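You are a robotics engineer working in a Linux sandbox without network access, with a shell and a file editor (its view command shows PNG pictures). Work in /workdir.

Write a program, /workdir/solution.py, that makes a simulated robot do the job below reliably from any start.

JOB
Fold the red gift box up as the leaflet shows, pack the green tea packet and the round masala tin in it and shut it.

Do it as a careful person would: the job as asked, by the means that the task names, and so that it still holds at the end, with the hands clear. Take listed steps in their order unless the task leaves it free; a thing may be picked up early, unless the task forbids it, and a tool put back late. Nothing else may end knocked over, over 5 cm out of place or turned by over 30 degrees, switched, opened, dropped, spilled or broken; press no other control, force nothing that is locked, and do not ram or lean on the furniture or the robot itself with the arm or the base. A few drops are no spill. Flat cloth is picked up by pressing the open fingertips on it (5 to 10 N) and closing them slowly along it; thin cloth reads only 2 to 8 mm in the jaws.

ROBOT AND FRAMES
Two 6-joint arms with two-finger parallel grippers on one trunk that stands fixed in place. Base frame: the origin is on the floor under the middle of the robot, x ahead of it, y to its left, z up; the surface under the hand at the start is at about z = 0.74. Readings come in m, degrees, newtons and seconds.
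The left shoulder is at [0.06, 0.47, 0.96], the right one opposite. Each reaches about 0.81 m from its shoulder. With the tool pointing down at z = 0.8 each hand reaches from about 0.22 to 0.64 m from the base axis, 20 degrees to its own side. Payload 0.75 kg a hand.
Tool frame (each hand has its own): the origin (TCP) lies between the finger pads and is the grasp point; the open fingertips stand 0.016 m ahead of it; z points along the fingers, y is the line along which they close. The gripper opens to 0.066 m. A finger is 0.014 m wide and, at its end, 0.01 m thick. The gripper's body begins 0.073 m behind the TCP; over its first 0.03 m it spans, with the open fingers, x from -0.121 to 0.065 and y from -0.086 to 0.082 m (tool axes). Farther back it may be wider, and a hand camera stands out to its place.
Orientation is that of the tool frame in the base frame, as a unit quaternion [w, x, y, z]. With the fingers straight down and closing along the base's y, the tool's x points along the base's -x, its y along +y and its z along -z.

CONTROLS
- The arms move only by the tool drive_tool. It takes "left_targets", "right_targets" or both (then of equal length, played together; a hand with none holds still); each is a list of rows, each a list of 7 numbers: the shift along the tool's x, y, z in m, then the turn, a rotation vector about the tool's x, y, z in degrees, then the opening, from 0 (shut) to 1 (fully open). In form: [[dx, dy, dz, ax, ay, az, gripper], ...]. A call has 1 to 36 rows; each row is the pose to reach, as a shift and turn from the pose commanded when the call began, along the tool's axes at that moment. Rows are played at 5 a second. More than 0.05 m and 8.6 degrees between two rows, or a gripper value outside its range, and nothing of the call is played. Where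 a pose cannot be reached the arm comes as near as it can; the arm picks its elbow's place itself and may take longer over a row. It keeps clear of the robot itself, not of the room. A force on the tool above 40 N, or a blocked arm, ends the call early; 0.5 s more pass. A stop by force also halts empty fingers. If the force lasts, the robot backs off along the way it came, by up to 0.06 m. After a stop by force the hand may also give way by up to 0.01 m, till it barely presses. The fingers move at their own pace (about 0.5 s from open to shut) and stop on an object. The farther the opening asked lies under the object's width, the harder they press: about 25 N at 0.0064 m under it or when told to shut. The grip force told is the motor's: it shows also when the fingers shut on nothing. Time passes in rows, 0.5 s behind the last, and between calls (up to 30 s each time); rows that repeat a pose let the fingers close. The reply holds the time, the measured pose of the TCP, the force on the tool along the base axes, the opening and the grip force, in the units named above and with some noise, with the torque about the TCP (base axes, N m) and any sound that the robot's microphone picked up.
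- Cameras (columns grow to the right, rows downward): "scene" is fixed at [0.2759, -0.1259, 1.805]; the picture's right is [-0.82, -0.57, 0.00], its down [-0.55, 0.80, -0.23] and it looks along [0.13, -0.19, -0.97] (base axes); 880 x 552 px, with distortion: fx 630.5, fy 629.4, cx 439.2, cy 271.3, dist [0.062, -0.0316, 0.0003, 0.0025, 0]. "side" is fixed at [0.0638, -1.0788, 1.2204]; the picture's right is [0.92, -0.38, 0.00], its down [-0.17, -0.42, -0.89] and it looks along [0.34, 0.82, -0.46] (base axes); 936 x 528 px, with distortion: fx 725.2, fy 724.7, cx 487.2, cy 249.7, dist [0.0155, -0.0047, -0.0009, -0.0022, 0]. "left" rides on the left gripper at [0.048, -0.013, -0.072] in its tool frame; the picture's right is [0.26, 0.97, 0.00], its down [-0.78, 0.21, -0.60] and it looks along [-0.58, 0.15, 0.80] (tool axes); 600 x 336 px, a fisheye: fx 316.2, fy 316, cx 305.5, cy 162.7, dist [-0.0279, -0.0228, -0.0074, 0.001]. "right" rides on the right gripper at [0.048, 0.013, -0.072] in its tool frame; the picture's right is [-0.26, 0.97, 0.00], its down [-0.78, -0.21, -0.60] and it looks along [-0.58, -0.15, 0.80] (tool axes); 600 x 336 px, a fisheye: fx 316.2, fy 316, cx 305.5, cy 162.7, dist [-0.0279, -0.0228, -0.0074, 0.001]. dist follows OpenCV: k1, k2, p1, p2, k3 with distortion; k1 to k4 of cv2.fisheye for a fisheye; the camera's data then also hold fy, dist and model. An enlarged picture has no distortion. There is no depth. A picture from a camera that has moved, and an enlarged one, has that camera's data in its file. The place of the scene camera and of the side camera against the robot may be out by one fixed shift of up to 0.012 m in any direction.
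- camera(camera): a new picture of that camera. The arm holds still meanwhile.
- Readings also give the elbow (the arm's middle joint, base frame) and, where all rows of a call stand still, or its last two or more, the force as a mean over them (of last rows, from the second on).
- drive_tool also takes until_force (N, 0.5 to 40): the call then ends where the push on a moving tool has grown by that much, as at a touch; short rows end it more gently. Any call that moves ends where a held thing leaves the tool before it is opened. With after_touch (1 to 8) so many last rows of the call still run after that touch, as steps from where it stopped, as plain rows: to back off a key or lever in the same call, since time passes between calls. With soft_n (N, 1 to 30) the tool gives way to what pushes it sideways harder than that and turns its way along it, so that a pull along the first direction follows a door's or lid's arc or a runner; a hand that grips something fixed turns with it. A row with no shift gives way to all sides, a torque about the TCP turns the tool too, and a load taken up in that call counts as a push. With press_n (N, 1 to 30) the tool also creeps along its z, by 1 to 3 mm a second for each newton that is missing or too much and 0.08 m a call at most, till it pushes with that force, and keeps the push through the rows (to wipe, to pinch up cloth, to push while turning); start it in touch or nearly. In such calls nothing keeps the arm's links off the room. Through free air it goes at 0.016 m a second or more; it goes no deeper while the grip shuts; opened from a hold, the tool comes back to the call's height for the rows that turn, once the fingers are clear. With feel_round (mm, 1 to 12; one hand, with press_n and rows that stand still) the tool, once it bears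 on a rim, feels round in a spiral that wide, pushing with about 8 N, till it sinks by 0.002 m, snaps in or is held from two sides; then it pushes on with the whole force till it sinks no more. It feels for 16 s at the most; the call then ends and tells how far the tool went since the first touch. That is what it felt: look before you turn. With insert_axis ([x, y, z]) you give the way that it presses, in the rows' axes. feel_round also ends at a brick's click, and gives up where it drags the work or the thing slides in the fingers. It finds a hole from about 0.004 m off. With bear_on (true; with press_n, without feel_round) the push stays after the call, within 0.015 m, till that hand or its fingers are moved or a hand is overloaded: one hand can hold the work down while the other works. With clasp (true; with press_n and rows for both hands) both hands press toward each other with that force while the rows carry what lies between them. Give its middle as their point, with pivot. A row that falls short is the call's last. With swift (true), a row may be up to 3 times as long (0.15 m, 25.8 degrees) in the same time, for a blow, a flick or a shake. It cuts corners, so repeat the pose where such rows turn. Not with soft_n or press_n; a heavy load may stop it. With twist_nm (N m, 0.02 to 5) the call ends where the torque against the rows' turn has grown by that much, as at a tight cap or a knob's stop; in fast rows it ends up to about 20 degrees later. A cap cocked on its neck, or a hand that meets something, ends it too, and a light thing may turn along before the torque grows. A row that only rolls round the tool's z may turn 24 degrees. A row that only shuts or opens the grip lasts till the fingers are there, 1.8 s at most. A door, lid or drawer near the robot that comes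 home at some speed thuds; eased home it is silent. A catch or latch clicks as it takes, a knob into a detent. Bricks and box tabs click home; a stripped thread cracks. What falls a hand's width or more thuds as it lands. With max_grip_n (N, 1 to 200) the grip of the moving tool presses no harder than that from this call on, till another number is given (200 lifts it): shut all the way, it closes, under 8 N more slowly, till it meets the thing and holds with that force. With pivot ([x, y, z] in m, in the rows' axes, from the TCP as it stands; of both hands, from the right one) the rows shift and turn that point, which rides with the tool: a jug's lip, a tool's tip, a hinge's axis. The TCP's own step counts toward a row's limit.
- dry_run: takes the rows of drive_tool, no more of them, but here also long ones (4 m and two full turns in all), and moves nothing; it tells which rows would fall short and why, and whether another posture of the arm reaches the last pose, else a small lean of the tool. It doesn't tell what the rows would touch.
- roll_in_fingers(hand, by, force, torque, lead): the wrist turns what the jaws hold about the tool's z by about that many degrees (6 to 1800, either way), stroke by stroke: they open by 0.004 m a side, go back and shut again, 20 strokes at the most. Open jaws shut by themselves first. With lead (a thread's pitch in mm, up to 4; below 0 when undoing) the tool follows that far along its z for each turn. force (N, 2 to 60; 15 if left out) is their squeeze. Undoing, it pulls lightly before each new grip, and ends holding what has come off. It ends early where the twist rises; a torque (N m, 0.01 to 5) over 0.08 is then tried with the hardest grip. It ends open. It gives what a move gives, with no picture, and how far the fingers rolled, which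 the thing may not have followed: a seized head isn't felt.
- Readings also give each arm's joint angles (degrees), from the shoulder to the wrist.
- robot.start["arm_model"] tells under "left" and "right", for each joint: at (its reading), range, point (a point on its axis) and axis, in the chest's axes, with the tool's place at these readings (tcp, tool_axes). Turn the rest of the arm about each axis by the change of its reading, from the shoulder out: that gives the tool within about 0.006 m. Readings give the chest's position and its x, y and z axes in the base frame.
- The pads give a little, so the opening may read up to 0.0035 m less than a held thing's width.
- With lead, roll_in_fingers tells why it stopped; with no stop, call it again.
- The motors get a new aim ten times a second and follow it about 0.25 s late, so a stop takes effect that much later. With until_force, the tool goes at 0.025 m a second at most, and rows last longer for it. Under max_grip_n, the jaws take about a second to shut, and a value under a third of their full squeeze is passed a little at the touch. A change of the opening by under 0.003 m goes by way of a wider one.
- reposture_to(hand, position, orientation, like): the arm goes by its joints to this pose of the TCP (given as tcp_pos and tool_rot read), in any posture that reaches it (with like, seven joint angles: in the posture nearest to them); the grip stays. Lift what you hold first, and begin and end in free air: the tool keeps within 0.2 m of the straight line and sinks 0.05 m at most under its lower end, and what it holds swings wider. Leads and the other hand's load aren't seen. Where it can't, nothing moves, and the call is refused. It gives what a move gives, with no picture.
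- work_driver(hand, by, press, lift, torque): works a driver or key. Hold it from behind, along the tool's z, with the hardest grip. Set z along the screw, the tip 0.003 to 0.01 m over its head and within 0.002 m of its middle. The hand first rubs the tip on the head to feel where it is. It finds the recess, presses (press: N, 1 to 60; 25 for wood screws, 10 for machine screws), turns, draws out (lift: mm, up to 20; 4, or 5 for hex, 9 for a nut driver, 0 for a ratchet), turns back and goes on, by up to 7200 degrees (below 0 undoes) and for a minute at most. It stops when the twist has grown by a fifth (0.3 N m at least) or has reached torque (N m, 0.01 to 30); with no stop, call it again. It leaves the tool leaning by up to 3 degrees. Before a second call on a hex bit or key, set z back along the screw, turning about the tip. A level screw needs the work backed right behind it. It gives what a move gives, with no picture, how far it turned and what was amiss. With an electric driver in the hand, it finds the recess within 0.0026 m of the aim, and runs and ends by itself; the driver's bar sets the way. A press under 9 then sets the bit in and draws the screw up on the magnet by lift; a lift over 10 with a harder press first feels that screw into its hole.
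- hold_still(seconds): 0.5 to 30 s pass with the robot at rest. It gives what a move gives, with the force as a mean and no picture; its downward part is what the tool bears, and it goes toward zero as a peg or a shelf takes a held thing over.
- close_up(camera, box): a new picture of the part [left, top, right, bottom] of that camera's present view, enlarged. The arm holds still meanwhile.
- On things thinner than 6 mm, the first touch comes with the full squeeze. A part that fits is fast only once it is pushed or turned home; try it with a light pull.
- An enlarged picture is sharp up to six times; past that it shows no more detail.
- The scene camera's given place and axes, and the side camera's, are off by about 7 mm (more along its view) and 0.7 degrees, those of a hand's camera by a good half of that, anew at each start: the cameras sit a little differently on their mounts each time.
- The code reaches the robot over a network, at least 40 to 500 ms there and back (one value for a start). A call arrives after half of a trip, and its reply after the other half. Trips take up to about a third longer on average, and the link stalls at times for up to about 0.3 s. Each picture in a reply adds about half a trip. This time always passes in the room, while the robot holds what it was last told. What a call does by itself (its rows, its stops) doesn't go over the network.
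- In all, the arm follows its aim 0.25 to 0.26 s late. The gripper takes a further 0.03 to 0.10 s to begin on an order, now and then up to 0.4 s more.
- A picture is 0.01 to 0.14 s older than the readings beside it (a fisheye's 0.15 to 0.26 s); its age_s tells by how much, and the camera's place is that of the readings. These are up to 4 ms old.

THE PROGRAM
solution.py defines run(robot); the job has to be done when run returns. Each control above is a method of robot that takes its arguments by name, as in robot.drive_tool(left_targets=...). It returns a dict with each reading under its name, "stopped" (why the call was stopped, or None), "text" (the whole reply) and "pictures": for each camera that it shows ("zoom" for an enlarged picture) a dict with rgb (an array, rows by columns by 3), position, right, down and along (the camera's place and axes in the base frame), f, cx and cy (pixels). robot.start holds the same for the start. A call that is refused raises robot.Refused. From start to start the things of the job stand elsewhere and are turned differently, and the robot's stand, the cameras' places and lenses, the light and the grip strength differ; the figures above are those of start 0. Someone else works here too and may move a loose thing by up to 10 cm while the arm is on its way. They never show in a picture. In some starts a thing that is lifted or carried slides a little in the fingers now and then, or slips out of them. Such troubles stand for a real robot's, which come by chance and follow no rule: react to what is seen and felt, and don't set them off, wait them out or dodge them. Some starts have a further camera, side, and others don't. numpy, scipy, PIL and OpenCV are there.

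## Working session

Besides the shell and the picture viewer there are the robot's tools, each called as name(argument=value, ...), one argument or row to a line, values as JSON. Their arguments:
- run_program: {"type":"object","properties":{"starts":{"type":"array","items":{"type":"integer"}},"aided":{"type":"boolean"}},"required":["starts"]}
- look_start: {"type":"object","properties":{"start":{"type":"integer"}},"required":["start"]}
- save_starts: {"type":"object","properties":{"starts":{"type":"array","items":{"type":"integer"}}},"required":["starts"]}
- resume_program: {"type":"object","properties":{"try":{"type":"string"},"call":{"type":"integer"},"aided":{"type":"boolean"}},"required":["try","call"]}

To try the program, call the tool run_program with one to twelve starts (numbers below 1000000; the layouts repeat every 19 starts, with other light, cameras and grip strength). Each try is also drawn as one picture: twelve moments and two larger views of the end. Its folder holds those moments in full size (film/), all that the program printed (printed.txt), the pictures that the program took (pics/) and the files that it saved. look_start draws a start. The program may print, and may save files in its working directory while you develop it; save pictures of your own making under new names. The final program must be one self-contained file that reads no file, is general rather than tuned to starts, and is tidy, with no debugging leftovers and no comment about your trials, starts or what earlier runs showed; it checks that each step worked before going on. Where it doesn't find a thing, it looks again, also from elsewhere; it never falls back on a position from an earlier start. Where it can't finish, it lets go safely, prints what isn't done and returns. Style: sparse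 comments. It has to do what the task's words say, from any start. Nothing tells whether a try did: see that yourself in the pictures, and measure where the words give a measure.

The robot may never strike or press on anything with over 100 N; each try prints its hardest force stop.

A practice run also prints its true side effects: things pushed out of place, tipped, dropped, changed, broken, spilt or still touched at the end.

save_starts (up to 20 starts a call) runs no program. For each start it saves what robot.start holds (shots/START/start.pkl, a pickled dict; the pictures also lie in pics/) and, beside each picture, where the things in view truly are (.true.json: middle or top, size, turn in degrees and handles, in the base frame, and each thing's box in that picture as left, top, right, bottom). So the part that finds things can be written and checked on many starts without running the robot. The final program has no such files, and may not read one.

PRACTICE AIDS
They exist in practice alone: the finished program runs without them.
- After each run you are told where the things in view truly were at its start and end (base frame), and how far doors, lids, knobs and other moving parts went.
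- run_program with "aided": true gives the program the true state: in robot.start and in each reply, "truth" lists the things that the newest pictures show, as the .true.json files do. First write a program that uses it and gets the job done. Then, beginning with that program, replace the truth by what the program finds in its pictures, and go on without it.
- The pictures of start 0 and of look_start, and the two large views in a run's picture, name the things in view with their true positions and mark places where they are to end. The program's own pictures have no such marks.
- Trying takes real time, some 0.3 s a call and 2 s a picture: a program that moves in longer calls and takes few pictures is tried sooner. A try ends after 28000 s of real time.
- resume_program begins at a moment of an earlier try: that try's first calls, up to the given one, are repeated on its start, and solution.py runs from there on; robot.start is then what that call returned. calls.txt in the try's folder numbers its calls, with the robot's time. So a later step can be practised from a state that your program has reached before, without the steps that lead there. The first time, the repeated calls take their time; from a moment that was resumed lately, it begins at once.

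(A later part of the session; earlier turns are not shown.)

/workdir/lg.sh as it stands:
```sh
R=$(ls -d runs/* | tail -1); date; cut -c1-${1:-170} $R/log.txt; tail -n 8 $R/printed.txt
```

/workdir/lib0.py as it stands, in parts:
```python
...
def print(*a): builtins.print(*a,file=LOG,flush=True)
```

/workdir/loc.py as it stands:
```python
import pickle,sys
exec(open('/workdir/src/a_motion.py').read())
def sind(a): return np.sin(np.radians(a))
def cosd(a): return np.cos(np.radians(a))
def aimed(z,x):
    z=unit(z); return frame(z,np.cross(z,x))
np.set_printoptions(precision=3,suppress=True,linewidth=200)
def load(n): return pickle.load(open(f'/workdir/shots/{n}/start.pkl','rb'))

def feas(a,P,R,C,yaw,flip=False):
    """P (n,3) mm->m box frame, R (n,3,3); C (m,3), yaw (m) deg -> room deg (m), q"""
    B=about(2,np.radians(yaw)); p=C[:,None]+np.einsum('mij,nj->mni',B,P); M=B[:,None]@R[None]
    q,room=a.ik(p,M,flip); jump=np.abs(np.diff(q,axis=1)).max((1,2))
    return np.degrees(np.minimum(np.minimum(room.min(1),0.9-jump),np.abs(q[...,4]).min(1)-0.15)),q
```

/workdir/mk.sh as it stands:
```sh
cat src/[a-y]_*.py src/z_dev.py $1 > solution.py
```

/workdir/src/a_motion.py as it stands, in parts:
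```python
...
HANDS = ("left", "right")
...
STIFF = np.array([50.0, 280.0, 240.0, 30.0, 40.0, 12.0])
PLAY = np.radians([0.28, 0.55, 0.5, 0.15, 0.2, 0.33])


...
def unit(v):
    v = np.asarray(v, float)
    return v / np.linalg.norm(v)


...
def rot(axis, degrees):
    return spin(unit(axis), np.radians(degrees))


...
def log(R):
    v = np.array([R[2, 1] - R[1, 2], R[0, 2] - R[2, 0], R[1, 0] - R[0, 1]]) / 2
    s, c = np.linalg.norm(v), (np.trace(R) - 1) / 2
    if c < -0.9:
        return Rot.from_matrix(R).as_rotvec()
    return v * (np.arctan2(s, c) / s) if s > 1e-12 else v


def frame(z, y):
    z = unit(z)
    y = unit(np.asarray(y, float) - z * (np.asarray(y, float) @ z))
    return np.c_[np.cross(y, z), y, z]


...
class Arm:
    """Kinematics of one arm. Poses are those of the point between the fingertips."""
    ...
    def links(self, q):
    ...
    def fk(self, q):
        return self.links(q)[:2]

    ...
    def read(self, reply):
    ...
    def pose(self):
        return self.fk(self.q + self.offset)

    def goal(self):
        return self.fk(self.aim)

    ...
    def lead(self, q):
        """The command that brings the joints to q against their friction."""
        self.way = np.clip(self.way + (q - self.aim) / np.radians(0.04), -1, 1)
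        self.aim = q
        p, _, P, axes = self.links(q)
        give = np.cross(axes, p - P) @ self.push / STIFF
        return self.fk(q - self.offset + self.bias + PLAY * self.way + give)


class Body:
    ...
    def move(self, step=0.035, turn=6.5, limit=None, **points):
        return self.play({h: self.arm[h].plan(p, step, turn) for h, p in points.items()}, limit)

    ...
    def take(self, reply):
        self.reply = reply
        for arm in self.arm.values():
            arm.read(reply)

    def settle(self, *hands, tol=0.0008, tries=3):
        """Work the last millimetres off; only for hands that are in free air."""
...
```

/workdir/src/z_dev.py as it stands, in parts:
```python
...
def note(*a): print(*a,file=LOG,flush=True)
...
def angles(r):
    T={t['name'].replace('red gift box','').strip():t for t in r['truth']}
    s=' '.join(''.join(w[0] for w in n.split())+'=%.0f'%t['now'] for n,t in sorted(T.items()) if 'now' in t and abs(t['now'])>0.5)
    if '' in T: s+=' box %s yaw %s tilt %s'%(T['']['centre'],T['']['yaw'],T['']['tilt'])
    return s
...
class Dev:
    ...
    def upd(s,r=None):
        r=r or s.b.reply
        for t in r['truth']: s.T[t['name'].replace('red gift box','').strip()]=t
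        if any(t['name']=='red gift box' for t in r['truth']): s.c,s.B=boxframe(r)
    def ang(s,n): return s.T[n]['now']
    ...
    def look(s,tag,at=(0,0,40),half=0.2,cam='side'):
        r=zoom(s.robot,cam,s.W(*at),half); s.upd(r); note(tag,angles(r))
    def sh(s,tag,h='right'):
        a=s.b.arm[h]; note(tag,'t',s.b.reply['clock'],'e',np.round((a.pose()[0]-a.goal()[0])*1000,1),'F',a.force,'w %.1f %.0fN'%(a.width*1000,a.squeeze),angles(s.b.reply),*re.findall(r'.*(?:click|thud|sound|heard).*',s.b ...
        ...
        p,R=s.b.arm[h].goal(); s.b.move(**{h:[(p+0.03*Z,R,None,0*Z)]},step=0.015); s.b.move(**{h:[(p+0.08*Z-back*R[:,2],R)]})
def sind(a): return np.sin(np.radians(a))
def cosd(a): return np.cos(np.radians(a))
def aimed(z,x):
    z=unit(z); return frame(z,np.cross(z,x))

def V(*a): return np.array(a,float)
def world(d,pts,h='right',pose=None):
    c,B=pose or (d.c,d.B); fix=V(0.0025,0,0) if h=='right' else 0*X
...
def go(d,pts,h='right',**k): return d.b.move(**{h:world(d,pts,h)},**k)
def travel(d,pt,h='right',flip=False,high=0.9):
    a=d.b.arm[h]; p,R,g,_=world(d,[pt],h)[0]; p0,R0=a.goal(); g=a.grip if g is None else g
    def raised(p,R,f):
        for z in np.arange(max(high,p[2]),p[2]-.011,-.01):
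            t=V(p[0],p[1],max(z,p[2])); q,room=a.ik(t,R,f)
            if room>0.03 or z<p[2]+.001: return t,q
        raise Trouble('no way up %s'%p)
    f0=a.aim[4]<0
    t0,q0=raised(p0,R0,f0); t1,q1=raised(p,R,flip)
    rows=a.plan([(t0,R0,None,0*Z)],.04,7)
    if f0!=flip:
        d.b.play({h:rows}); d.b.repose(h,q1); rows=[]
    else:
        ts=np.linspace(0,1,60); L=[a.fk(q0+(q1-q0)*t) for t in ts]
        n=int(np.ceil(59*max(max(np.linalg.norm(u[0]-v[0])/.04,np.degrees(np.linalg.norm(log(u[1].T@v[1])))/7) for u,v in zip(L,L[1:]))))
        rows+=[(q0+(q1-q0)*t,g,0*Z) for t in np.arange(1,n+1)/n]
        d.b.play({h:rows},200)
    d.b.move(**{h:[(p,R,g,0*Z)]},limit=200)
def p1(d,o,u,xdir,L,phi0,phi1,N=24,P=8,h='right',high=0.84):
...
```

```bash
cd /workdir && cat > an4.py <<'EOF'
exec(open('loc.py').read())
a=Arm(load(16),'right')
def grav(q):
    p,R,P,A=a.links(q); up=(P[1]+P[2])/2; fo=P[2]+(P[4]-P[2])*.55; ha=P[4]+R@[-.012,0,.075]
    T=np.zeros((3,6))
    for k,(c,n) in enumerate(((up,2),(fo,4),(ha,6))): T[k,:n]=(np.cross(A,c-P)@-Z)[:n]*9.81
    return T
for n in (16,3,8):
  D=pickle.load(open(f'runs/026_start{n}/sag.pkl','rb')); print(open(f'runs/026_start{n}/log.txt').read()[:300],end='')
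  for h in HANDS:
    c,q,w,f=[np.array([d[h][i] for d in D]) for i in range(4)]
    e=np.degrees(q-c); G=np.array([np.array([1.,1.,1.])@grav(x) for x in q]); s=f'{n:2d} {h[0]}'
    ok=np.abs(e).max(1)<4
    for j in range(6):
        M=np.c_[-w[:,j],G[:,j],-w[:,j]*np.abs(G[:,j]),np.ones(len(e))] if j in(1,2) else np.c_[-w[:,j],G[:,j]] if j in (3,4) else np.c_[-w[:,j]]
        x=np.linalg.lstsq(M[ok],e[ok,j],rcond=None)[0]; s+=' |'+' '.join('%.2f'%v for v in x)+' ±%.2f'%np.std((e[:,j]-M@x)[ok])
    print(s,ok.sum())
print(G.min(0),G.max(0))
EOF
python3 an4.py
```

```text
16 l |0.29 ±0.14 |0.22 0.09 0.06 0.23 ±0.15 |0.46 0.14 -0.00 -0.05 ±0.19 |0.20 0.64 ±0.19 |0.18 0.31 ±0.13 |0.28 ±0.23 36
16 r |0.32 ±0.10 |0.22 0.13 0.05 -0.03 ±0.14 |0.10 0.14 0.10 -0.08 ±0.16 |0.19 0.69 ±0.11 |0.14 0.21 ±0.16 |0.26 ±0.14 36
 3 l |0.39 ±0.12 |0.22 0.10 0.06 0.19 ±0.19 |0.38 0.05 0.02 0.27 ±0.24 |0.17 0.75 ±0.16 |0.19 0.21 ±0.16 |0.27 ±0.26 36
 3 r |0.30 ±0.13 |0.25 0.14 0.05 -0.09 ±0.18 |0.23 0.07 0.04 0.21 ±0.17 |0.19 0.67 ±0.19 |0.16 0.45 ±0.14 |0.31 ±0.26 36
 8 l |0.30 ±0.09 |0.33 0.12 0.05 0.06 ±0.11 |0.84 0.06 -0.08 0.29 ±0.15 |0.22 0.45 ±0.12 |0.09 0.42 ±0.17 |0.29 ±0.19 36
 8 r |0.23 ±0.06 |0.22 0.12 0.06 0.09 ±0.09 |0.52 0.15 -0.02 -0.07 ±0.15 |0.19 0.71 ±0.12 |0.15 0.40 ±0.15 |0.27 ±0.16 36
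[ 0.     5.292  2.548 -0.55  -0.493 -0.047] [ 0.    10.403  4.666  0.424  0.554  0.084]
```

```bash
cd /workdir && python3 - <<'EOF'
s=open('src/a_motion.py').read()
s=s.replace("PLAY = np.radians([0.28, 0.55, 0.5, 0.15, 0.2, 0.33])\n","""PLAY = np.radians([0.3, 0.23, 0.3, 0.19, 0.15, 0.28])
LOADED_PLAY = np.radians([0, 0.055, 0.03, 0, 0, 0])
SAG = np.radians([0, 0.13, 0.13, 0.67, 0.33, 0])
""")
s=s.replace('''        p, _, P, axes = self.links(q)
        give = np.cross(axes, p - P) @ self.push / STIFF
        return self.fk(q - self.offset + self.bias + PLAY * self.way + give)
''','''        p, R, P, axes = self.links(q)
        give = np.cross(axes, p - P) @ self.push / STIFF
        masses = (((P[1] + P[2]) / 2, 2), (P[2] + 0.55 * (P[4] - P[2]), 4), (P[4] + R @ [-0.012, 0, 0.075], 6))
        load = sum(-9.81 * np.cross(axes, c - P)[:, 2] * (np.arange(6) < n) for c, n in masses)
        return self.fk(q - self.offset + self.bias + (PLAY + LOADED_PLAY * np.abs(load)) * self.way - SAG * load + give)
''')
open('src/a_motion.py','w').write(s)
s=open('src/z_dev.py').read()
s=s.replace("    f0=a.aim[4]<0\n","    f0=a.aim[4]<0; a.bias*=.3\n")
s+='''
def pin(d,p,way,tilt=40,N=12,g=66,h='left'):
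    way=unit(way); z=way*sind(tilt)-Z*cosd(tilt); R=aimed(z,-Z); p=V(*p)+Z*7*sind(tilt)
    travel(d,(p-40*z+10*Z,R,g,0),h,high=.88); go(d,[(p+8*Z,R)],h); d.b.settle(h,tol=.0015)
    go(d,[(p,R,g,0),(p,R,g,N/2),(p,R,g,N),(p,R,g,N)],h,step=.004); d.sh('pinned',h); d.upd()
def unpin(d,h='left'):
    p,R=d.b.arm[h].goal(); d.b.move(**{h:[(p,R,None,0*Z),(p+0.015*Z,R),(p+0.04*Z-0.08*R[:,2],R)]})
'''
open('src/z_dev.py','w').write(s)
EOF
cat > e18.py <<'EOF'
def run(robot):
    d=Dev(robot); b=d.b; a=d.r
    pin(d,(-115,0,2),X); d.look('pin',(0,0,60),.3)
    f0=d.ang('front wall')
    for name,R,off in (('-x',aimed(-Z,-Y),V(-33-5,0,0)*0),('+x',aimed(-Z,Y),0*X),('outer',aimed(-Z,X),0*X)):
        g=0
        try: travel(d,(V(45,-105,70),R,g,0),high=1.0 if name=='-x' else .85)
        except Trouble as e: note(e); continue
        for z in (48,33,18,4):
            out=[]
            go(d,[(V(45,-105,z),R,g,0),(V(45,-92,z),R)])
            for y in (-84,-78,-72,-66):
                go(d,[(V(45,y,z),R)]); d.upd(); f=d.ang('front wall'); p=d.B.T@(a.pose()[0]-d.c-V(.0025,0,0))*1000
                if f>f0+1:
                    out.append('(h %.0f: %.1f)'%(1+57.5*sind(f)-p[2],-56-57.5*cosd(f)-sind(f)-p[1]))
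                    if f>f0+5: break
            go(d,[(V(45,-105,z),R)]); note(name,z,*out)
        go(d,[(V(45,-105,70),R)])
    d.look('end')
EOF
sh mk.sh e18.py
```

```text
(no output)
```

resume_program(
  try="025_start16",
  call=83,
  aided=true,
)

```text
start 16: the program ran to its end; ended at 229 s after 81 calls; force stops 0; side effects: tea mailer left side is still touched; picture: runs/027_start16/film.png
truly, at the start (base frame, m): red gift box middle [0.384, -0.132, 0.747], turned -90.0 degrees; green tea packet middle [0.448, 0.246, 0.754], turned 20.0 degrees; red gift box inside top [0.388, -0.132, 0.748], turned -90.0 degrees; round masala tin middle [0.346, 0.259, 0.754], turned 31.0 degrees; red gift box front wall middle [0.299, -0.132, 0.747], turned to 0.0 degrees (shut 90.0, open 0.0); red gift box right front ear middle [0.301, -0.24, 0.747], turned to -0.0 degrees (shut 90.0, open 0.0); red gift box left front ear middle [0.301, -0.024, 0.747], turned to -0.0 degrees (shut 90.0, open 0.0); red gift box left inner wall middle [0.384, 0.045, 0.747], turned to -0.0 degrees (shut 90.0, open 0.0); red gift box right outer wall middle [0.384, -0.247, 0.747], turned to 0.0 degrees (shut 90.0, open 0.0); red gift box left outer wall middle [0.384, -0.017, 0.747], turned to 0.0 degrees (shut 90.0, open 0.0); grey work board middle [0.457, -0.132, 0.743], turned -90.0 degrees; red gift box back wall middle [0.469, -0.132, 0.747], turned to -0.0 degrees (shut 90.0, open 0.0); red gift box left wall top middle [0.384, 0.014, 0.747], turned to -0.0 degrees (shut 90.0, open 0.0); red gift box right wall top middle [0.384, -0.278, 0.747], turned to -0.0 degrees (shut 90.0, open 0.0); red gift box right back ear middle [0.467, -0.24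, 0.747], turned to 0.0 degrees (shut 90.0, open 0.0); red gift box left back ear middle [0.467, -0.024, 0.747], turned to 0.0 degrees (shut 90.0, open 0.0)
truly, at the end (base frame, m): red gift box middle [0.361, -0.14, 0.747], turned -103.0 degrees; green tea packet middle [0.448, 0.246, 0.754], turned 19.0 degrees; red gift box inside top [0.365, -0.141, 0.748], turned -103.0 degrees; round masala tin middle [0.346, 0.259, 0.754], turned 31.0 degrees; red gift box left outer wall middle [0.387, -0.028, 0.747], turned to -0.0 degrees (shut 90.0, open 0.0); red gift box left wall top middle [0.394, 0.002, 0.747], turned to 0.4 degrees (shut 90.0, open 0.0); red gift box left inner wall middle [0.401, 0.032, 0.747], turned to 0.0 degrees (shut 90.0, open 0.0); red gift box left back ear middle [0.448, -0.05, 0.773], turned to 0.2 degrees (shut 90.0, open 0.0); red gift box left front ear middle [0.326, -0.021, 0.774], turned to -1.5 degrees (shut 90.0, open 0.0); red gift box front wall middle [0.302, -0.127, 0.775], turned to 80.1 degrees (shut 90.0, open 0.0); red gift box right front ear middle [0.278, -0.232, 0.774], turned to -0.6 degrees (shut 90.0, open 0.0); red gift box left lid wing middle [0.469, -0.064, 0.857], turned to 0.9 degrees (shut 90.0, open 0.0); grey work board middle [0.458, -0.131, 0.743], turned -90.0 degrees; red gift box back wall middle [0.424, -0.155, 0.775], turned to 73.6 degrees (shut 90.0, open 0.0); red gift box right outer wall middle [0.335, -0.252, 0.747], turned to 0.5 degrees (shut 90.0, open 0.0); red gift box right wall top middle [0.328, -0.283, 0.748], turned to 0.9 degrees (shut 90.0, open 0.0)
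truly, parts that move: red gift box front wall turns from 90 (shut) to 0 (open) degrees: 0 at the start, 0 to 90.5 on the way, 80.1 at the end; red gift box right front ear turns from 90 (shut) to 0 (open) degrees: -0 at the start, -0.7 to -0 on the way, -0.6 at the end; red gift box left front ear turns from 90 (shut) to 0 (open) degrees: -0 at the start, -2.1 to -0 on the way, -1.5 at the end; red gift box left inner wall turns from 90 (shut) to 0 (open) degrees: -0 at the start, -0 to -0 on the way, 0 at the end; red gift box right outer wall turns from 90 (shut) to 0 (open) degrees: 0 at the start, 0 to 1.9 on the way, 0.5 at the end; red gift box left outer wall turns from 90 (shut) to 0 (open) degrees: 0 at the start, 0 to 0 on the way, -0 at the end; red gift box back wall turns from 90 (shut) to 0 (open) degrees: -0 at the start, -0.1 to 134.2 on the way, 73.6 at the end; red gift box left wall top turns from 90 (shut) to 0 (open) degrees: -0 at the start, -0 to 0.4 on the way, 0.4 at the end
```

```bash
cd /workdir && sh lg.sh 200; grep -n close_up $(ls -d runs/* | tail -1)/calls.txt | tail -2
```

```text
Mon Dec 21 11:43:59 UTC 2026
pinned t 147.4 e [ 0.9  0.1 -2.5] F [-4.9  3.3 12.2] w 65.8 0N lfe=-1 llw=1 rbe=2 rlw=1 row=1 rwt=1 box [0.36, -0.141, 0.747] yaw -103.0 tilt 0
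pin lfe=-1 llw=1 rbe=2 rlw=1 row=1 rwt=1 box [0.36, -0.141, 0.747] yaw -103.0 tilt 0
-x 48 (h 10: 7.7) (h 11: 7.7)
-x 33 (h 26: 8.4) (h 25: 8.3)
-x 18 (h 39: 19.4) (h 40: 19.4)
-x 4 (h 55: 19.1) (h 55: 19.1)
+x 48 (h 9: 8.3) (h 10: 8.3)
+x 33 (h 24: 8.4) (h 25: 8.4)
+x 18 (h 40: 15.3) (h 40: 15.3)
+x 4 (h 54: 15.0) (h 55: 14.9)
outer 48 (h 9: 9.5) (h 10: 9.7)
outer 33 (h 24: 9.4) (h 24: 9.5)
outer 18 (h 40: 23.5)
outer 4 (h 53: 23.3)
end bw=74 fw=80 lfe=-2 llw=1 rfe=-1 rwt=1 box [0.361, -0.14, 0.747] yaw -103.0 tilt 0
92:92 147.9 s close_up
164:164 229.1 s close_up
```

```bash
cd /workdir
cat > src/b_shapes.py <<'EOF'


def V(*values):
    return np.array(values, float)


def sind(degrees):
    return np.sin(np.radians(degrees))


def cosd(degrees):
    return np.cos(np.radians(degrees))


def aimed(z, x):
    z = unit(z)
    return frame(z, np.cross(z, x))


def both_halves(half):
    return half + [(-x, y) for x, y in reversed(half) if x]


def blank():
    """Panels of the blank in mm, x to the right and y toward the lid: parent, a point of the crease, way out, outline."""
    ear = [(83.3, 58), (132, 58), (135.2, 62), (135.2, 96), (111, 110.5), (83.3, 112)]
    wing = [(77.7, 116), (86, 117), (95, 121.5), (102, 127), (116.7, 143.5), (127.5, 162), (127.5, 200.5), (77.7, 219.5)]
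    panels = {
        "base": (None, (0, 0), (0, 0), both_halves([(86, -56), (86, 56)])),
        "front": ("base", (0, -56), (0, -1), both_halves([(0, -103.5), (5, -105), (8.7, -108.5), (10, -113.5), (83.3, -113.5), (83.3, -56)])),
        "back": ("base", (0, 56), (0, 1), both_halves([(83.3, 56), (83.3, 114)])),
        "lid": ("back", (0, 114), (0, 1), both_halves([(77.7, 114), (77.7, 223)])),
        "tuck": ("lid", (0, 223), (0, 1), both_halves([(73.5, 223), (73.5, 255), (72, 263), (67.5, 270), (60, 274.3), (52, 275.5)])),
    }
    for s in (1, -1):
        for name, parent, at, outline in (
            ("front ear", "front", 83.3, [(x, -y) for x, y in ear]),
            ("back ear", "back", 83.3, ear),
            ("wing", "lid", 77.7, wing),
            ("outer", "base", 86, [(86, -56), (143.9, -56), (143.9, 56), (86, 56)]),
            ("rim", ("outer", s), 143.9, [(143.9, -53.5), (148.7, -53.5), (148.7, 53.5), (143.9, 53.5)]),
            ("inner", ("rim", s), 148.7, [(148.7, -53.3), (205.3, -50.5), (205.3, 50.5), (148.7, 53.3)]),
        ):
            panels[name, s] = (parent, (s * at, 0), (s, 0), [(s * x, y) for x, y in outline])
    return panels


PANELS = blank()


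def unfold(angles):
    """For each panel the turn and shift that take it from the flat blank to its place."""
    placed = {}
    for name, (parent, at, out, _) in PANELS.items():
        R, t = placed.get(parent, (np.eye(3), np.zeros(3)))
        S = rot(np.cross(V(*out, 0), Z), angles[name]) if angles.get(name) else np.eye(3)
        placed[name] = R @ S, t + R @ (V(*at, 1) - S @ V(*at, 1))
    return placed


def strew(outline, gap):
    outline = np.array(outline, np.float32)
    rim = [a + (b - a) * t for a, b in zip(outline, np.roll(outline, -1, 0)) for t in np.arange(0, 1, gap / np.linalg.norm(b - a))]
    low, high = outline.min(0), outline.max(0)
    grid = [(x, y) for x in np.arange(low[0], high[0], 1.5 * gap) for y in np.arange(low[1], high[1], 1.5 * gap)]
    return np.insert(np.array(rim + [g for g in grid if cv2.pointPolygonTest(outline, g, True) > gap / 2]), 2, 1, 1)


DOTS = {name: strew(panel[3], 8) for name, panel in PANELS.items()}


def gripper(opening):
    """The gripper as blocks in mm (low corner, high corner), from the point between the fingertips."""
    h = opening / 2
    return V([(-7, h, -32), (7, h + 10, 0)], [(-7, -h - 10, -32), (7, -h, 0)],
             [(-19, h, -89), (15, h + 23, -32)], [(-19, -h - 23, -89), (15, -h, -32)],
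             [(-22, -86, -119), (22, 86, -89)], [(22, -25, -110), (65, 25, -80)],
             [(-121, -25, -135), (-22, 25, -89)], [(-45, -40, -240), (40, 40, -119)])


def gap_to(blocks, points):
    d = np.maximum(blocks[:, None, 0] - points, points - blocks[:, None, 1])
    return np.linalg.norm(np.maximum(d, 0), axis=-1) + np.minimum(d.max(-1), 0)


def corners(blocks):
    return np.array([[b[i, 0], b[j, 1], b[k, 2]] for b in blocks for i in (0, 1) for j in (0, 1) for k in (0, 1)])
EOF
python3 - <<'EOF'
s=open('/workdir/src/z_dev.py').read()
import re
s=s.replace('''def sind(a): return np.sin(np.radians(a))
def cosd(a): return np.cos(np.radians(a))
def aimed(z,x):
    z=unit(z); return frame(z,np.cross(z,x))
''','').replace("def V(*a): return np.array(a,float)\n","")
open('/workdir/src/z_dev.py','w').write(s)
s=open('/workdir/loc.py').read()
s=s.replace('''def sind(a): return np.sin(np.radians(a))
def cosd(a): return np.cos(np.radians(a))
def aimed(z,x):
    z=unit(z); return frame(z,np.cross(z,x))
''',"exec(open('/workdir/src/b_shapes.py').read())\n")
s+='''
PARTS=['tip','tip','fing','fing','rail','cam','bulk','wrist']
def clear(p,R,g,ang,skip=()):
    B=gripper(g); out=[]
    for n,(S,t) in unfold(ang).items():
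        d=gap_to(B,(DOTS[n]@S.T+t-p)@R).min(1)-1
        if n in skip: d[:2]=99
        out.append((d.min(),PARTS[d.argmin()],n))
    z=(corners(B)@R.T+p)[16:,2]; out.append((z.min(),PARTS[2+z.argmin()//8],'board'))
    return sorted(out,key=lambda o:o[0])
def fmt(o,k=3): return ' '.join('%s/%s %.0f'%(b,str(c).replace("'",""),a) for a,b,c in o[:k])
'''
open('/workdir/loc.py','w').write(s)
EOF
cat > t5.py <<'EOF'
exec(open('loc.py').read())
import itertools
def pose(eps,az,tilt,roll,zc,r=42,phi=80):
    t=V(0,cosd(phi),sind(phi)); m=V(0,-sind(phi),cosd(phi)); e=cosd(eps)*X+sind(eps)*m; n=sind(eps)*X-cosd(eps)*m
    z=-V(sind(tilt)*cosd(az),sind(tilt)*sind(az),cosd(tilt)); R=aimed(z,-Z)@rot(Z,roll)
    C=np.array([[x,y,0] for x in(-7,7) for y in (-10,10)])@R.T
    p=V(83.3,56,1)+r*e+zc*t+n*(1-(C@n).min())
    return p,R
for eps,zc,phis in ((-8,25,(73,)),(20,25,(80,90)),(55,22,(80,90)),(90,20,(73,88)),(125,16,(70,82)),(155,12,(66,78))):
    res=[]
    for az,tilt,roll in itertools.product(range(-70,31,10),range(20,66,5),(0,-30,30,60,-60,90,-90,180)):
        w=[]
        for phi in phis:
            p,R=pose(eps,az,tilt,roll,zc,phi=phi)
            w.append(clear(p,R,0,{'front':80,'back':phi,('front ear',1):88,('back ear',1):eps},skip=[('back ear',1),'base',('outer',1)])[0])
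        res.append((min(w,key=lambda o:o[0]),az,tilt,roll))
    res.sort(key=lambda r:-r[0][0])
    print(eps,' | '.join('%d %d %d: %s'%(r[1],r[2],r[3],fmt([r[0]])) for r in res[:3]))
    for tilt in (35,45,55): print('   roll0 tilt',tilt,[int(r[0][0]) for r in sorted(res,key=lambda r:r[1]) if r[3]==0 and r[2]==tilt])
EOF
time python3 t5.py
```

```text
-8 -70 50 30: fing/(back ear, 1) 17 | -60 50 30: fing/(back ear, 1) 17 | -50 45 60: fing/(back ear, 1) 15
   roll0 tilt 35 [1, 0, -1, -4, -6, -6, -6, -6, -8, -11, -13]
   roll0 tilt 45 [13, 9, 13, 11, 8, 5, 3, 0, -1, -3, -5]
   roll0 tilt 55 [-2, 4, 11, 11, 11, 11, 11, 11, 12, 11, 9]
20 30 50 -30: tip/(rim, 1) 18 | 20 50 -30: tip/(rim, 1) 18 | 30 45 60: tip/(rim, 1) 18
   roll0 tilt 35 [-10, -9, -8, -9, -9, -9, -9, -10, -10, -10, -11]
   roll0 tilt 45 [5, 5, 4, 4, 4, 3, 3, 3, 1, 0, -3]
   roll0 tilt 55 [0, 10, 10, 11, 12, 13, 15, 16, 17, 13, 10]
55 0 50 -30: rail/(wing, 1) 19 | -10 50 -30: fing/(back ear, 1) 19 | -10 45 60: fing/(back ear, 1) 18
   roll0 tilt 35 [-3, -3, -3, -4, -5, -5, -4, 1, 0, -2, -6]
   roll0 tilt 45 [9, 10, 11, 8, 6, 3, 2, 2, 0, -2, -6]
   roll0 tilt 55 [4, 11, 13, 13, 13, 13, 13, 8, 3, -1, -5]
90 -20 40 90: tip/(front ear, 1) 15 | -10 45 90: tip/(front ear, 1) 15 | -20 45 90: tip/(front ear, 1) 15
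   roll0 tilt 35 [-3, -1, -1, -1, 2, 7, 4, -3, -9, -14, -13]
   roll0 tilt 45 [-3, 0, 2, 5, 8, 11, 11, 8, 0, -6, -11]
   roll0 tilt 55 [-2, 0, 4, 7, 10, 10, 11, 11, 11, 3, -4]
125 0 60 0: cam/(inner, 1) 6 | -70 25 -30: fing/(front ear, 1) 6 | -20 50 90: fing/(front ear, 1) 5
   roll0 tilt 35 [-3, -1, -2, -2, -4, -3, -11, -14, -13, -15, -19]
   roll0 tilt 45 [-7, -4, -7, -9, -6, -1, -1, -10, -14, -14, -19]
   roll0 tilt 55 [-9, -11, -11, -12, -7, -2, 2, 0, -6, -12, -13]
155 -50 30 -90: fing/(back ear, 1) 9 | -50 30 180: rail/(wing, 1) 9 | -70 25 90: rail/lid 8
   roll0 tilt 35 [-8, -8, -1, 1, -8, -15, -15, -13, -13, -19, -31]
   roll0 tilt 45 [-14, -14, -5, 2, 0, -4, -12, -15, -15, -18, -29]
   roll0 tilt 55 [-15, -11, -6, -8, -3, 2, -1, -8, -14, -15, -16]
real	0m38.887s
user	0m38.526s
sys	0m0.232s
```

```bash
cd /workdir && cat > t5.py <<'EOF'
exec(open('loc.py').read())
import itertools
def pose(end,eps,az,tilt,zc,r=42,phi=80):
    t=V(0,end*cosd(phi),sind(phi)); m=V(0,-end*sind(phi),cosd(phi)); e=cosd(eps)*X+sind(eps)*m; n=sind(eps)*X-cosd(eps)*m
    z=-V(sind(tilt)*cosd(az),sind(tilt)*sind(az),cosd(tilt)); R=aimed(z,-Z)
    C=np.array([[x,y,0] for x in(-7,7) for y in (-10,10)])@R.T
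    p=V(83.3,56*end,1)+r*e+zc*t+n*(1-(C@n).min())
    return p,R
for end,other in ((1,0),(1,82),(-1,0),(-1,80)):
  for tilt in (45,52,58):
    for az in (-20,-10,0,10):
      s=[]
      for eps,zc,phis in ((-8,25,(75,)),(20,25,(80,90)),(55,22,(80,90)),(90,20,(75,88)),(120,17,(70,82)),(143,15,(68,78))):
        w=[]
        for phi in phis:
            p,R=pose(end,eps,az,tilt,zc,phi=phi); me,ot=('back','front')[::end]
            w.append(clear(p,R,0,{ot:77,me:phi,(ot+' ear',1):other,(me+' ear',1):eps},skip=[(me+' ear',1),'base',('outer',1),('rim',1)])[0])
        s.append(min(w,key=lambda o:o[0]))
      if min(x[0] for x in s)>-5: print(end,other,tilt,az,[int(x[0]) for x in s],fmt(sorted(s,key=lambda o:o[0]),1))
EOF
time python3 t5.py
```

```text
1 0 45 -20 [4, 3, 3, 15, 9, 0] rail/(wing, 1) -1
1 0 52 -20 [11, 13, 13, 18, 12, 4] rail/(front ear, 1) 5
1 0 52 -10 [11, 14, 8, 18, 9, -3] rail/(wing, 1) -3
1 0 58 -20 [8, 13, 8, 7, 6, -1] rail/(front ear, 1) -2
1 0 58 -10 [8, 13, 10, 7, 8, 4] rail/(wing, 1) 5
1 0 58 0 [7, 13, 10, 9, 5, -2] rail/(wing, 1) -2
1 82 45 -20 [4, 3, 3, 6, -1, 0] fing/(front ear, 1) -2
1 82 52 -20 [11, 13, 13, 7, -1, 1] fing/(front ear, 1) -2
1 82 52 -10 [11, 14, 8, 10, 2, -3] rail/(wing, 1) -3
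1 82 58 -20 [8, 13, 8, 7, -1, 0] fing/(front ear, 1) -2
1 82 58 -10 [8, 13, 10, 7, 3, 4] fing/(front ear, 1) 3
1 82 58 0 [7, 13, 10, 9, 5, -2] rail/(wing, 1) -2
-1 0 45 -20 [12, 18, 18, 9, 3, -1] fing/(front ear, 1) -2
-1 0 45 -10 [11, 16, 19, 11, 5, 0] fing/(front ear, 1) 0
-1 0 45 0 [10, 15, 19, 11, 8, 4] fing/(front ear, 1) 4
-1 0 45 10 [10, 13, 18, 0, -2, 2] rail/(wing, 1) -2
-1 0 52 -20 [13, 19, 20, 12, 3, 0] fing/(front ear, 1) -1
-1 0 52 -10 [12, 18, 21, 15, 7, 3] fing/(front ear, 1) 3
-1 0 52 0 [11, 16, 21, 17, 10, 5] fing/(front ear, 1) 6
-1 0 52 10 [11, 14, 19, 5, -1, 2] rail/(wing, 1) -2
-1 0 58 -20 [7, 13, 10, 7, 5, 0] fing/(front ear, 1) -0
-1 0 58 -10 [7, 13, 10, 7, 8, 3] fing/(front ear, 1) 3
-1 0 58 0 [7, 13, 10, 9, 8, 7] fing/(front ear, 1) 7
-1 0 58 10 [8, 13, 10, 8, 0, 3] rail/(wing, 1) 0
-1 80 45 -20 [12, 18, 18, 9, 3, -1] fing/(front ear, 1) -2
-1 80 45 -10 [11, 16, 19, 11, 5, 0] fing/(front ear, 1) 0
-1 80 45 0 [10, 15, 19, 10, 7, 4] fing/(front ear, 1) 4
-1 80 45 10 [10, 13, 18, 0, -2, 2] rail/(wing, 1) -2
-1 80 52 -20 [13, 19, 20, 12, 3, 0] fing/(front ear, 1) -1
-1 80 52 -10 [12, 18, 21, 11, 7, 3] fing/(front ear, 1) 3
-1 80 52 0 [11, 16, 21, 11, 7, 5] fing/(front ear, 1) 6
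-1 80 52 10 [11, 14, 19, 5, -1, 2] rail/(wing, 1) -2
-1 80 58 -20 [7, 13, 10, 7, 5, 0] fing/(front ear, 1) -0
-1 80 58 -10 [7, 13, 10, 7, 8, 3] fing/(front ear, 1) 3
-1 80 58 0 [7, 13, 10, 9, 7, 7] fing/(front ear, 1) 7
-1 80 58 10 [8, 13, 10, 8, 0, 3] rail/(wing, 1) 0
real	0m2.706s
user	0m2.743s
sys	0m0.141s
```

```bash
cd /workdir && cat >> src/z_dev.py <<'EOF'
def earpose(s,end,eps,zc,az,tilt,phi,r=42,back=0):
    t=V(0,end*cosd(phi),sind(phi)); m=V(0,-end*sind(phi),cosd(phi)); e=cosd(eps)*X*s+sind(eps)*m; n=sind(eps)*X*s-cosd(eps)*m
    z=-V(s*sind(tilt)*cosd(az),sind(tilt)*sind(az),cosd(tilt)); R=aimed(z,-Z)
    C=np.array([[x,y,0] for x in(-7,7) for y in (-10,10)])@R.T
    return (V(83.3*s,56*end,1)+r*e+zc*t+n*(1-(C@n).min())-back*z,R,0,0)
def ear(d,s,end,flip=True,top=145,first=True):
    az,tilt=(-15,54) if end>0 else (0,52)
    P=lambda eps,zc,phi=80,back=0: earpose(s,end,eps,zc,az,tilt,phi,back=back)
    travel(d,P(-16,25,75,45),flip=flip,high=.9 if first else .7); d.b.settle('right',tol=.002); go(d,[P(-16,25,75)],step=.02); d.sh('behind')
    for e,z in ((20,25),(55,22),(90,20),(120,17),(top,15)):
        go(d,[P(e-17,z),P(e,z)],step=.008); d.sh(e)
    d.look('bent',(60,0,30),.2,cam='scene')
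    d.b.take(d.robot.hold_still(seconds=6)); d.sh('held')
    go(d,[P(e,z) for e,z in ((125,17),(105,19),(85,20),(60,22))]+[P(60,22,back=70)],step=.015); d.sh('free')
EOF
cat > e19.py <<'EOF'
def run(robot):
    d=Dev(robot,('right',)); b=d.b; a=d.r
    d.look('0',(0,0,60),.3)
    ear(d,1,1); note(np.degrees(a.q)); ear(d,1,-1,first=False); note(np.degrees(a.q))
    travel(d,(V(180,-10,100),aimed(-Z,Y),66,0)); d.look('end',(50,0,40),.2)
EOF
sh mk.sh e19.py
```

```text
(no output)
```

resume_program(
  try="027_start16",
  call=92,
  aided=true,
)

```text
start 16: the program ran to its end; ended at 198 s after 30 calls; force stops 0; side effects: tea mailer left side is still touched; picture: runs/028_start16/film.png
truly, at the start (base frame, m): red gift box middle [0.384, -0.132, 0.747], turned -90.0 degrees; green tea packet middle [0.448, 0.246, 0.754], turned 20.0 degrees; red gift box inside top [0.388, -0.132, 0.748], turned -90.0 degrees; round masala tin middle [0.346, 0.259, 0.754], turned 31.0 degrees; red gift box front wall middle [0.299, -0.132, 0.747], turned to 0.0 degrees (shut 90.0, open 0.0); red gift box right front ear middle [0.301, -0.24, 0.747], turned to -0.0 degrees (shut 90.0, open 0.0); red gift box left front ear middle [0.301, -0.024, 0.747], turned to -0.0 degrees (shut 90.0, open 0.0); red gift box left inner wall middle [0.384, 0.045, 0.747], turned to -0.0 degrees (shut 90.0, open 0.0); red gift box right outer wall middle [0.384, -0.247, 0.747], turned to 0.0 degrees (shut 90.0, open 0.0); red gift box left outer wall middle [0.384, -0.017, 0.747], turned to 0.0 degrees (shut 90.0, open 0.0); grey work board middle [0.457, -0.132, 0.743], turned -90.0 degrees; red gift box back wall middle [0.469, -0.132, 0.747], turned to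 -0.0 degrees (shut 90.0, open 0.0); red gift box left wall top middle [0.384, 0.014, 0.747], turned to -0.0 degrees (shut 90.0, open 0.0); red gift box right wall top middle [0.384, -0.278, 0.747], turned to -0.0 degrees (shut 90.0, open 0.0); red gift box right back ear middle [0.467, -0.24, 0.747], turned to 0.0 degrees (shut 90.0, open 0.0); red gift box left back ear middle [0.467, -0.024, 0.747], turned to 0.0 degrees (shut 90.0, open 0.0)
truly, at the end (base frame, m): red gift box middle [0.361, -0.141, 0.747], turned -103.0 degrees; green tea packet middle [0.448, 0.246, 0.754], turned 19.0 degrees; red gift box inside top [0.365, -0.141, 0.748], turned -103.0 degrees; round masala tin middle [0.346, 0.259, 0.754], turned 31.0 degrees; red gift box left outer wall middle [0.387, -0.029, 0.747], turned to -0.0 degrees (shut 90.0, open 0.0); red gift box left wall top middle [0.395, 0.002, 0.747], turned to 0.4 degrees (shut 90.0, open 0.0); red gift box left inner wall middle [0.402, 0.032, 0.747], turned to 0.0 degrees (shut 90.0, open 0.0); red gift box left front ear middle [0.326, -0.021, 0.774], turned to -0.6 degrees (shut 90.0, open 0.0); red gift box left back ear middle [0.45, -0.051, 0.773], turned to 0.2 degrees (shut 90.0, open 0.0); red gift box right inner wall middle [0.32, -0.313, 0.748], turned to -0.0 degrees (shut 90.0, open 0.0); red gift box right wall top middle [0.327, -0.283, 0.748], turned to 0.9 degrees (shut 90.0, open 0.0); red gift box right front ear middle [0.276, -0.231, 0.774], turned to -0.6 degrees (shut 90.0, open 0.0); red gift box right lid wing middle [0.432, -0.26, 0.854], turned to 0.9 degrees (shut 90.0, open 0.0); red gift box right outer wall middle [0.334, -0.252, 0.747], turned to 0.5 degrees (shut 90.0, open 0.0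); grey work board middle [0.458, -0.131, 0.743], turned -90.0 degrees; red gift box right back ear middle [0.383, -0.234, 0.781], turned to 83.4 degrees (shut 90.0, open 0.0)
truly, parts that move: red gift box front wall turns from 90 (shut) to 0 (open) degrees: 0 at the start, 0 to 79.7 on the way, 79.7 at the end; red gift box right front ear turns from 90 (shut) to 0 (open) degrees: -0 at the start, -0.6 to -0 on the way, -0.6 at the end; red gift box left front ear turns from 90 (shut) to 0 (open) degrees: -0 at the start, -0.6 to -0 on the way, -0.6 at the end; red gift box left inner wall turns from 90 (shut) to 0 (open) degrees: -0 at the start, -0 to -0 on the way, 0 at the end; red gift box right outer wall turns from 90 (shut) to 0 (open) degrees: 0 at the start, 0 to 0.6 on the way, 0.5 at the end; red gift box left outer wall turns from 90 (shut) to 0 (open) degrees: 0 at the start, 0 to 0.2 on the way, -0 at the end; red gift box back wall turns from 90 (shut) to 0 (open) degrees: -0 at the start, -0 to 81.2 on the way, 68.7 at the end; red gift box left wall top turns from 90 (shut) to 0 (open) degrees: -0 at the start, -0 to 0.4 on the way, 0.4 at the end
```

```bash
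cd /workdir && sh lg.sh 200; grep -n close_up $(ls -d runs/* | tail -1)/calls.txt | tail -2
```

```text
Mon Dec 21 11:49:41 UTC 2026
0 lfe=-1 llw=1 rbe=2 rlw=1 row=1 rwt=1 box [0.36, -0.141, 0.747] yaw -103.0 tilt 0
behind t 154.2 e [-1.8 -0.2 -0.4] F [-3.5 -2.3  3.9] w 0.3 26N lfe=-1 llw=1 rbe=2 rlw=1 row=1 rwt=1 box [0.36, -0.141, 0.747] yaw -103.0 tilt 0
20 t 155.8 e [ 1.7 -0.2  0.2] F [ 2.7 -1.1 -5. ] w 0.3 26N lfe=-1 llw=1 rbe=18 rfe=-1 rlw=1 row=1 rwt=1 box [0.36, -0.141, 0.747] yaw -103.0 tilt 0
55 t 157.3 e [ 2.8 -1.5  0.4] F [ 4.9  0.1 -5. ] w 0.3 26N lfe=-1 llw=1 rbe=48 rfe=-1 rlw=1 row=1 rwt=1 box [0.36, -0.141, 0.747] yaw -103.0 tilt 0
90 t 158.8 e [ 0.5 -0.6  0.8] F [-3.4 -3.1 -3.1] w 0.3 26N bw=79 lfe=-1 rbe=89 rfe=-1 rlw=1 row=1 rwt=1 box [0.36, -0.141, 0.747] yaw -103.0 tilt 0
120 t 160.3 e [-0.5 -1.8 -1.7] F [-2.7 -3.3  3.2] w 0.3 26N bw=81 lfe=-1 rbe=119 rfe=-1 rlw=1 rwt=1 box [0.36, -0.141, 0.747] yaw -103.0 tilt 0
145 t 161.7 e [-2.  -0.4 -1.5] F [-3.  -2.9  2.2] w 0.3 26N bw=78 fw=80 lfe=-1 rbe=143 rfe=-1 rlw=1 rwt=1 box [0.36, -0.141, 0.747] yaw -103.0 tilt 0
bent bw=78 fw=80 lfe=-1 rbe=142 rfe=-1 rlw=1 rwt=1 box [0.36, -0.141, 0.747] yaw -103.0 tilt 0
held t 168.9 e [-2.3  0.5 -1.7] F [-2.  -1.1  1.1] w 0.3 26N bw=77 fw=80 lfe=-1 rbe=142 rfe=-1 rlw=1 rwt=1 box [0.36, -0.141, 0.747] yaw -103.0 tilt 0
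free t 171.9 e [-0.7  0.7 -0.2] F [ 2.5  0.9 -5.9] w 0.3 26N lfe=-1 rbe=83 rfe=-1 rlw=1 rwt=1 box [0.361, -0.141, 0.747] yaw -103.0 tilt 0
[  2.4184  15.1587 153.1373 -69.1528 -48.0754  15.8472]
  HALT None ["right hand out of reach, approached as far as the arm can: row 3 (row 3: the arm would meet the robot's body; short by 0.006 m and 1.0 degrees)"]
  HALT None ["right hand out of reach, approached as far as the arm can: row 1 (row 1: the arm would meet the robot's body; short by 0.019 m and 4.0 degrees)"]
  HALT None ["right hand out of reach, approached as far as the arm can: row 1 (row 1: the arm would meet the robot's body; short by 0.013 m and 2.0 degrees)"]
behind t 175.1 e [0. 0. 0.] F [ 1.3 -1.2  3. ] w 0.3 26N lfe=-1 llw=1 rbe=83 rfe=-1 rwt=1 box [0.361, -0.141, 0.747] yaw -103.0 tilt 0
  HALT None ["right hand out of reach, approached as far as the arm can: row 1 (row 1: the arm would meet the robot's body; short by 0.009 m and 2.0 degrees)"]
20 t 176.0 e [0. 0. 0.] F [ 1.9 -1.4  3.1] w 0.3 26N lfe=-1 llw=1 rbe=83 rfe=-1 rwt=1 box [0.361, -0.141, 0.747] yaw -103.0 tilt 0
55 t 178.3 e [-0.2  1.6  3.9] F [-2.8 -1.7 -4.4] w 0.3 26N fw=80 lfe=-1 rbe=83 rfe=-1 rwt=1 box [0.361, -0.141, 0.747] yaw -103.0 tilt 0
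90 t 179.8 e [-2.2  1.   2. ] F [-3.2 -2.9  3.1] w 0.3 26N bw=69 fw=80 lfe=-1 rbe=83 rfe=-1 rwt=1 box [0.361, -0.141, 0.747] yaw -103.0 tilt 0
120 t 181.3 e [-2.6  0.6  2.3] F [-3.  -1.5  3.1] w 0.3 26N bw=69 fw=80 lfe=-1 rbe=83 rfe=-1 rwt=1 box [0.361, -0.141, 0.747] yaw -103.0 tilt 0
145 t 182.6 e [-2.2  1.5  3. ] F [-2.5 -2.2  2.4] w 0.3 26N bw=69 fw=80 lfe=-1 rbe=83 rfe=-1 rwt=1 box [0.361, -0.141, 0.747] yaw -103.0 tilt 0
bent bw=69 fw=80 lfe=-1 rbe=83 rfe=-1 rwt=1 box [0.361, -0.141, 0.747] yaw -103.0 tilt 0
held t 189.6 e [-1.3  2.2  2.3] F [-1.1 -2.5  0.9] w 0.3 26N bw=69 fw=80 lfe=-1 rbe=83 rfe=-1 rwt=1 box [0.361, -0.141, 0.747] yaw -103.0 tilt 0
free t 192.3 e [0.3 2.1 2.8] F [ 2.9  0.7 -3.7] w 0.3 26N lfe=-1 llw=1 rbe=83 rfe=-1 rwt=1 box [0.361, -0.141, 0.747] yaw -103.0 tilt 0
[  2.1619  12.3973 152.4756 -88.5701 -49.2635  21.2225]
end lfe=-1 rbe=83 rfe=-1 rlw=1 rwt=1 box [0.361, -0.141, 0.747] yaw -103.0 tilt 0
116:116 182.8 s close_up
122:122 198.2 s close_up
```

```bash
cd /workdir && grep -n "close_up\|hold" runs/028_start16/calls.txt | tail -6; cat > e20.py <<'EOF'
def run(robot):
    d=Dev(robot,('right',)); b=d.b; a=d.r
    d.look('0',(0,0,60),.3,cam='scene')
    def P(eps,zc=30,phi=82,back=0):
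        t=V(0,-cosd(phi),sind(phi)); m=V(0,sind(phi),cosd(phi)); e=cosd(eps)*X+sind(eps)*m; n=sind(eps)*X-cosd(eps)*m
        R=aimed(-Z,Y); C=np.array([[x,y,0] for x in(-7,7) for y in (-10,10)])@R.T
        return (V(83.3,-56,1)+38*e+zc*t+n*(1-(C@n).min())+back*Z,R,0,0)
    travel(d,P(-18,back=50)); b.settle('right',tol=.002); go(d,[P(-18)],step=.02); d.sh('behind')
    for e,z in ((20,30),(55,29),(90,28),(120,28),(150,28)):
        go(d,[P(e-17,z),P(e,z)],step=.008); d.sh(e)
    b.take(robot.hold_still(seconds=6)); d.sh('held')
    go(d,[P(e) for e in (130,110,90,70)]+[P(70,back=50)],step=.015); d.sh('free')
    d.look('ears',(50,0,40),.2)
    n='right inner wall'
    for phi1 in (28,60):
        p1(d,V(148.7,0,2),X,Y,56.6,d.ang(n)+d.ang('right wall top'),phi1,N=24 if d.ang(n)<2 else 14,high=.7)
    d.look('lifted',(120,0,40),.2)
EOF
sh mk.sh e20.py
```

```text
95:95 149.3 s close_up
105:105 162.1 s close_up
106:106 168.9 s hold_still
116:116 182.8 s close_up
117:117 189.6 s hold_still
122:122 198.2 s close_up
```

resume_program(
  try="028_start16",
  call=122,
  aided=true,
)

```text
start 16: the program ran to its end; ended at 260 s after 46 calls; force stops 0; side effects: tea mailer left side is still touched; picture: runs/029_start16/film.png
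truly, at the start (base frame, m): red gift box middle [0.384, -0.132, 0.747], turned -90.0 degrees; green tea packet middle [0.448, 0.246, 0.754], turned 20.0 degrees; red gift box inside top [0.388, -0.132, 0.748], turned -90.0 degrees; round masala tin middle [0.346, 0.259, 0.754], turned 31.0 degrees; red gift box front wall middle [0.299, -0.132, 0.747], turned to 0.0 degrees (shut 90.0, open 0.0); red gift box right front ear middle [0.301, -0.24, 0.747], turned to -0.0 degrees (shut 90.0, open 0.0); red gift box left front ear middle [0.301, -0.024, 0.747], turned to -0.0 degrees (shut 90.0, open 0.0); red gift box left inner wall middle [0.384, 0.045, 0.747], turned to -0.0 degrees (shut 90.0, open 0.0); red gift box right outer wall middle [0.384, -0.247, 0.747], turned to 0.0 degrees (shut 90.0, open 0.0); red gift box left outer wall middle [0.384, -0.017, 0.747], turned to 0.0 degrees (shut 90.0, open 0.0); grey work board middle [0.457, -0.132, 0.743], turned -90.0 degrees; red gift box back wall middle [0.469, -0.132, 0.747], turned to -0.0 degrees (shut 90.0, open 0.0); red gift box left wall top middle [0.384, 0.014, 0.747], turned to -0.0 degrees (shut 90.0, open 0.0); red gift box right wall top middle [0.384, -0.278, 0.747], turned to -0.0 degrees (shut 90.0, open 0.0); red gift box right back ear middle [0.467, -0.24, 0.747], turned to 0.0 degrees (shut 90.0, open 0.0); red gift box left back ear middle [0.467, -0.024, 0.747], turned to 0.0 degrees (shut 90.0, open 0.0)
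truly, at the end (base frame, m): red gift box middle [0.365, -0.14, 0.747], turned -102.0 degrees; green tea packet middle [0.448, 0.246, 0.754], turned 19.0 degrees; red gift box inside top [0.369, -0.141, 0.748], turned -102.0 degrees; round masala tin middle [0.346, 0.259, 0.754], turned 31.0 degrees; red gift box left outer wall middle [0.389, -0.027, 0.747], turned to -0.0 degrees (shut 90.0, open 0.0); red gift box left wall top middle [0.396, 0.003, 0.747], turned to 0.5 degrees (shut 90.0, open 0.0); red gift box left inner wall middle [0.402, 0.033, 0.747], turned to 0.0 degrees (shut 90.0, open 0.0); red gift box left back ear middle [0.452, -0.048, 0.773], turned to 0.2 degrees (shut 90.0, open 0.0); red gift box left front ear middle [0.322, -0.02, 0.772], turned to -1.4 degrees (shut 90.0, open 0.0); red gift box right back ear middle [0.389, -0.233, 0.781], turned to 83.9 degrees (shut 90.0, open 0.0); red gift box right front ear middle [0.306, -0.213, 0.782], turned to 87.6 degrees (shut 90.0, open 0.0); red gift box right outer wall middle [0.342, -0.252, 0.747], turned to -0.0 degrees (shut 90.0, open 0.0); red gift box right wall top middle [0.335, -0.283, 0.747], turned to 1.3 degrees (shut 90.0, open 0.0); red gift box right inner wall middle [0.329, -0.313, 0.752], turned to 9.4 degrees (shut 90.0, open 0.0); red gift box right lid wing middle [0.437, -0.256, 0.855], turned to 0.8 degrees (shut 90.0, open 0.0); grey work board middle [0.458, -0.131, 0.743], turned -90.0 degrees
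truly, parts that move: red gift box front wall turns from 90 (shut) to 0 (open) degrees: 0 at the start, 0 to 90.7 on the way, 77.8 at the end; red gift box right front ear turns from 90 (shut) to 0 (open) degrees: -0 at the start, -0.6 to 149 on the way, 87.6 at the end; red gift box left front ear turns from 90 (shut) to 0 (open) degrees: -0 at the start, -3.4 to -0 on the way, -1.4 at the end; red gift box left inner wall turns from 90 (shut) to 0 (open) degrees: -0 at the start, -0 to -0 on the way, 0 at the end; red gift box right outer wall turns from 90 (shut) to 0 (open) degrees: 0 at the start, -0.2 to 0.6 on the way, -0 at the end; red gift box left outer wall turns from 90 (shut) to 0 (open) degrees: 0 at the start, 0 to 0.8 on the way, -0 at the end; red gift box back wall turns from 90 (shut) to 0 (open) degrees: -0 at the start, -0 to 80.7 on the way, 69 at the end; red gift box left wall top turns from 90 (shut) to 0 (open) degrees: -0 at the start, -0 to 0.5 on the way, 0.5 at the end
```

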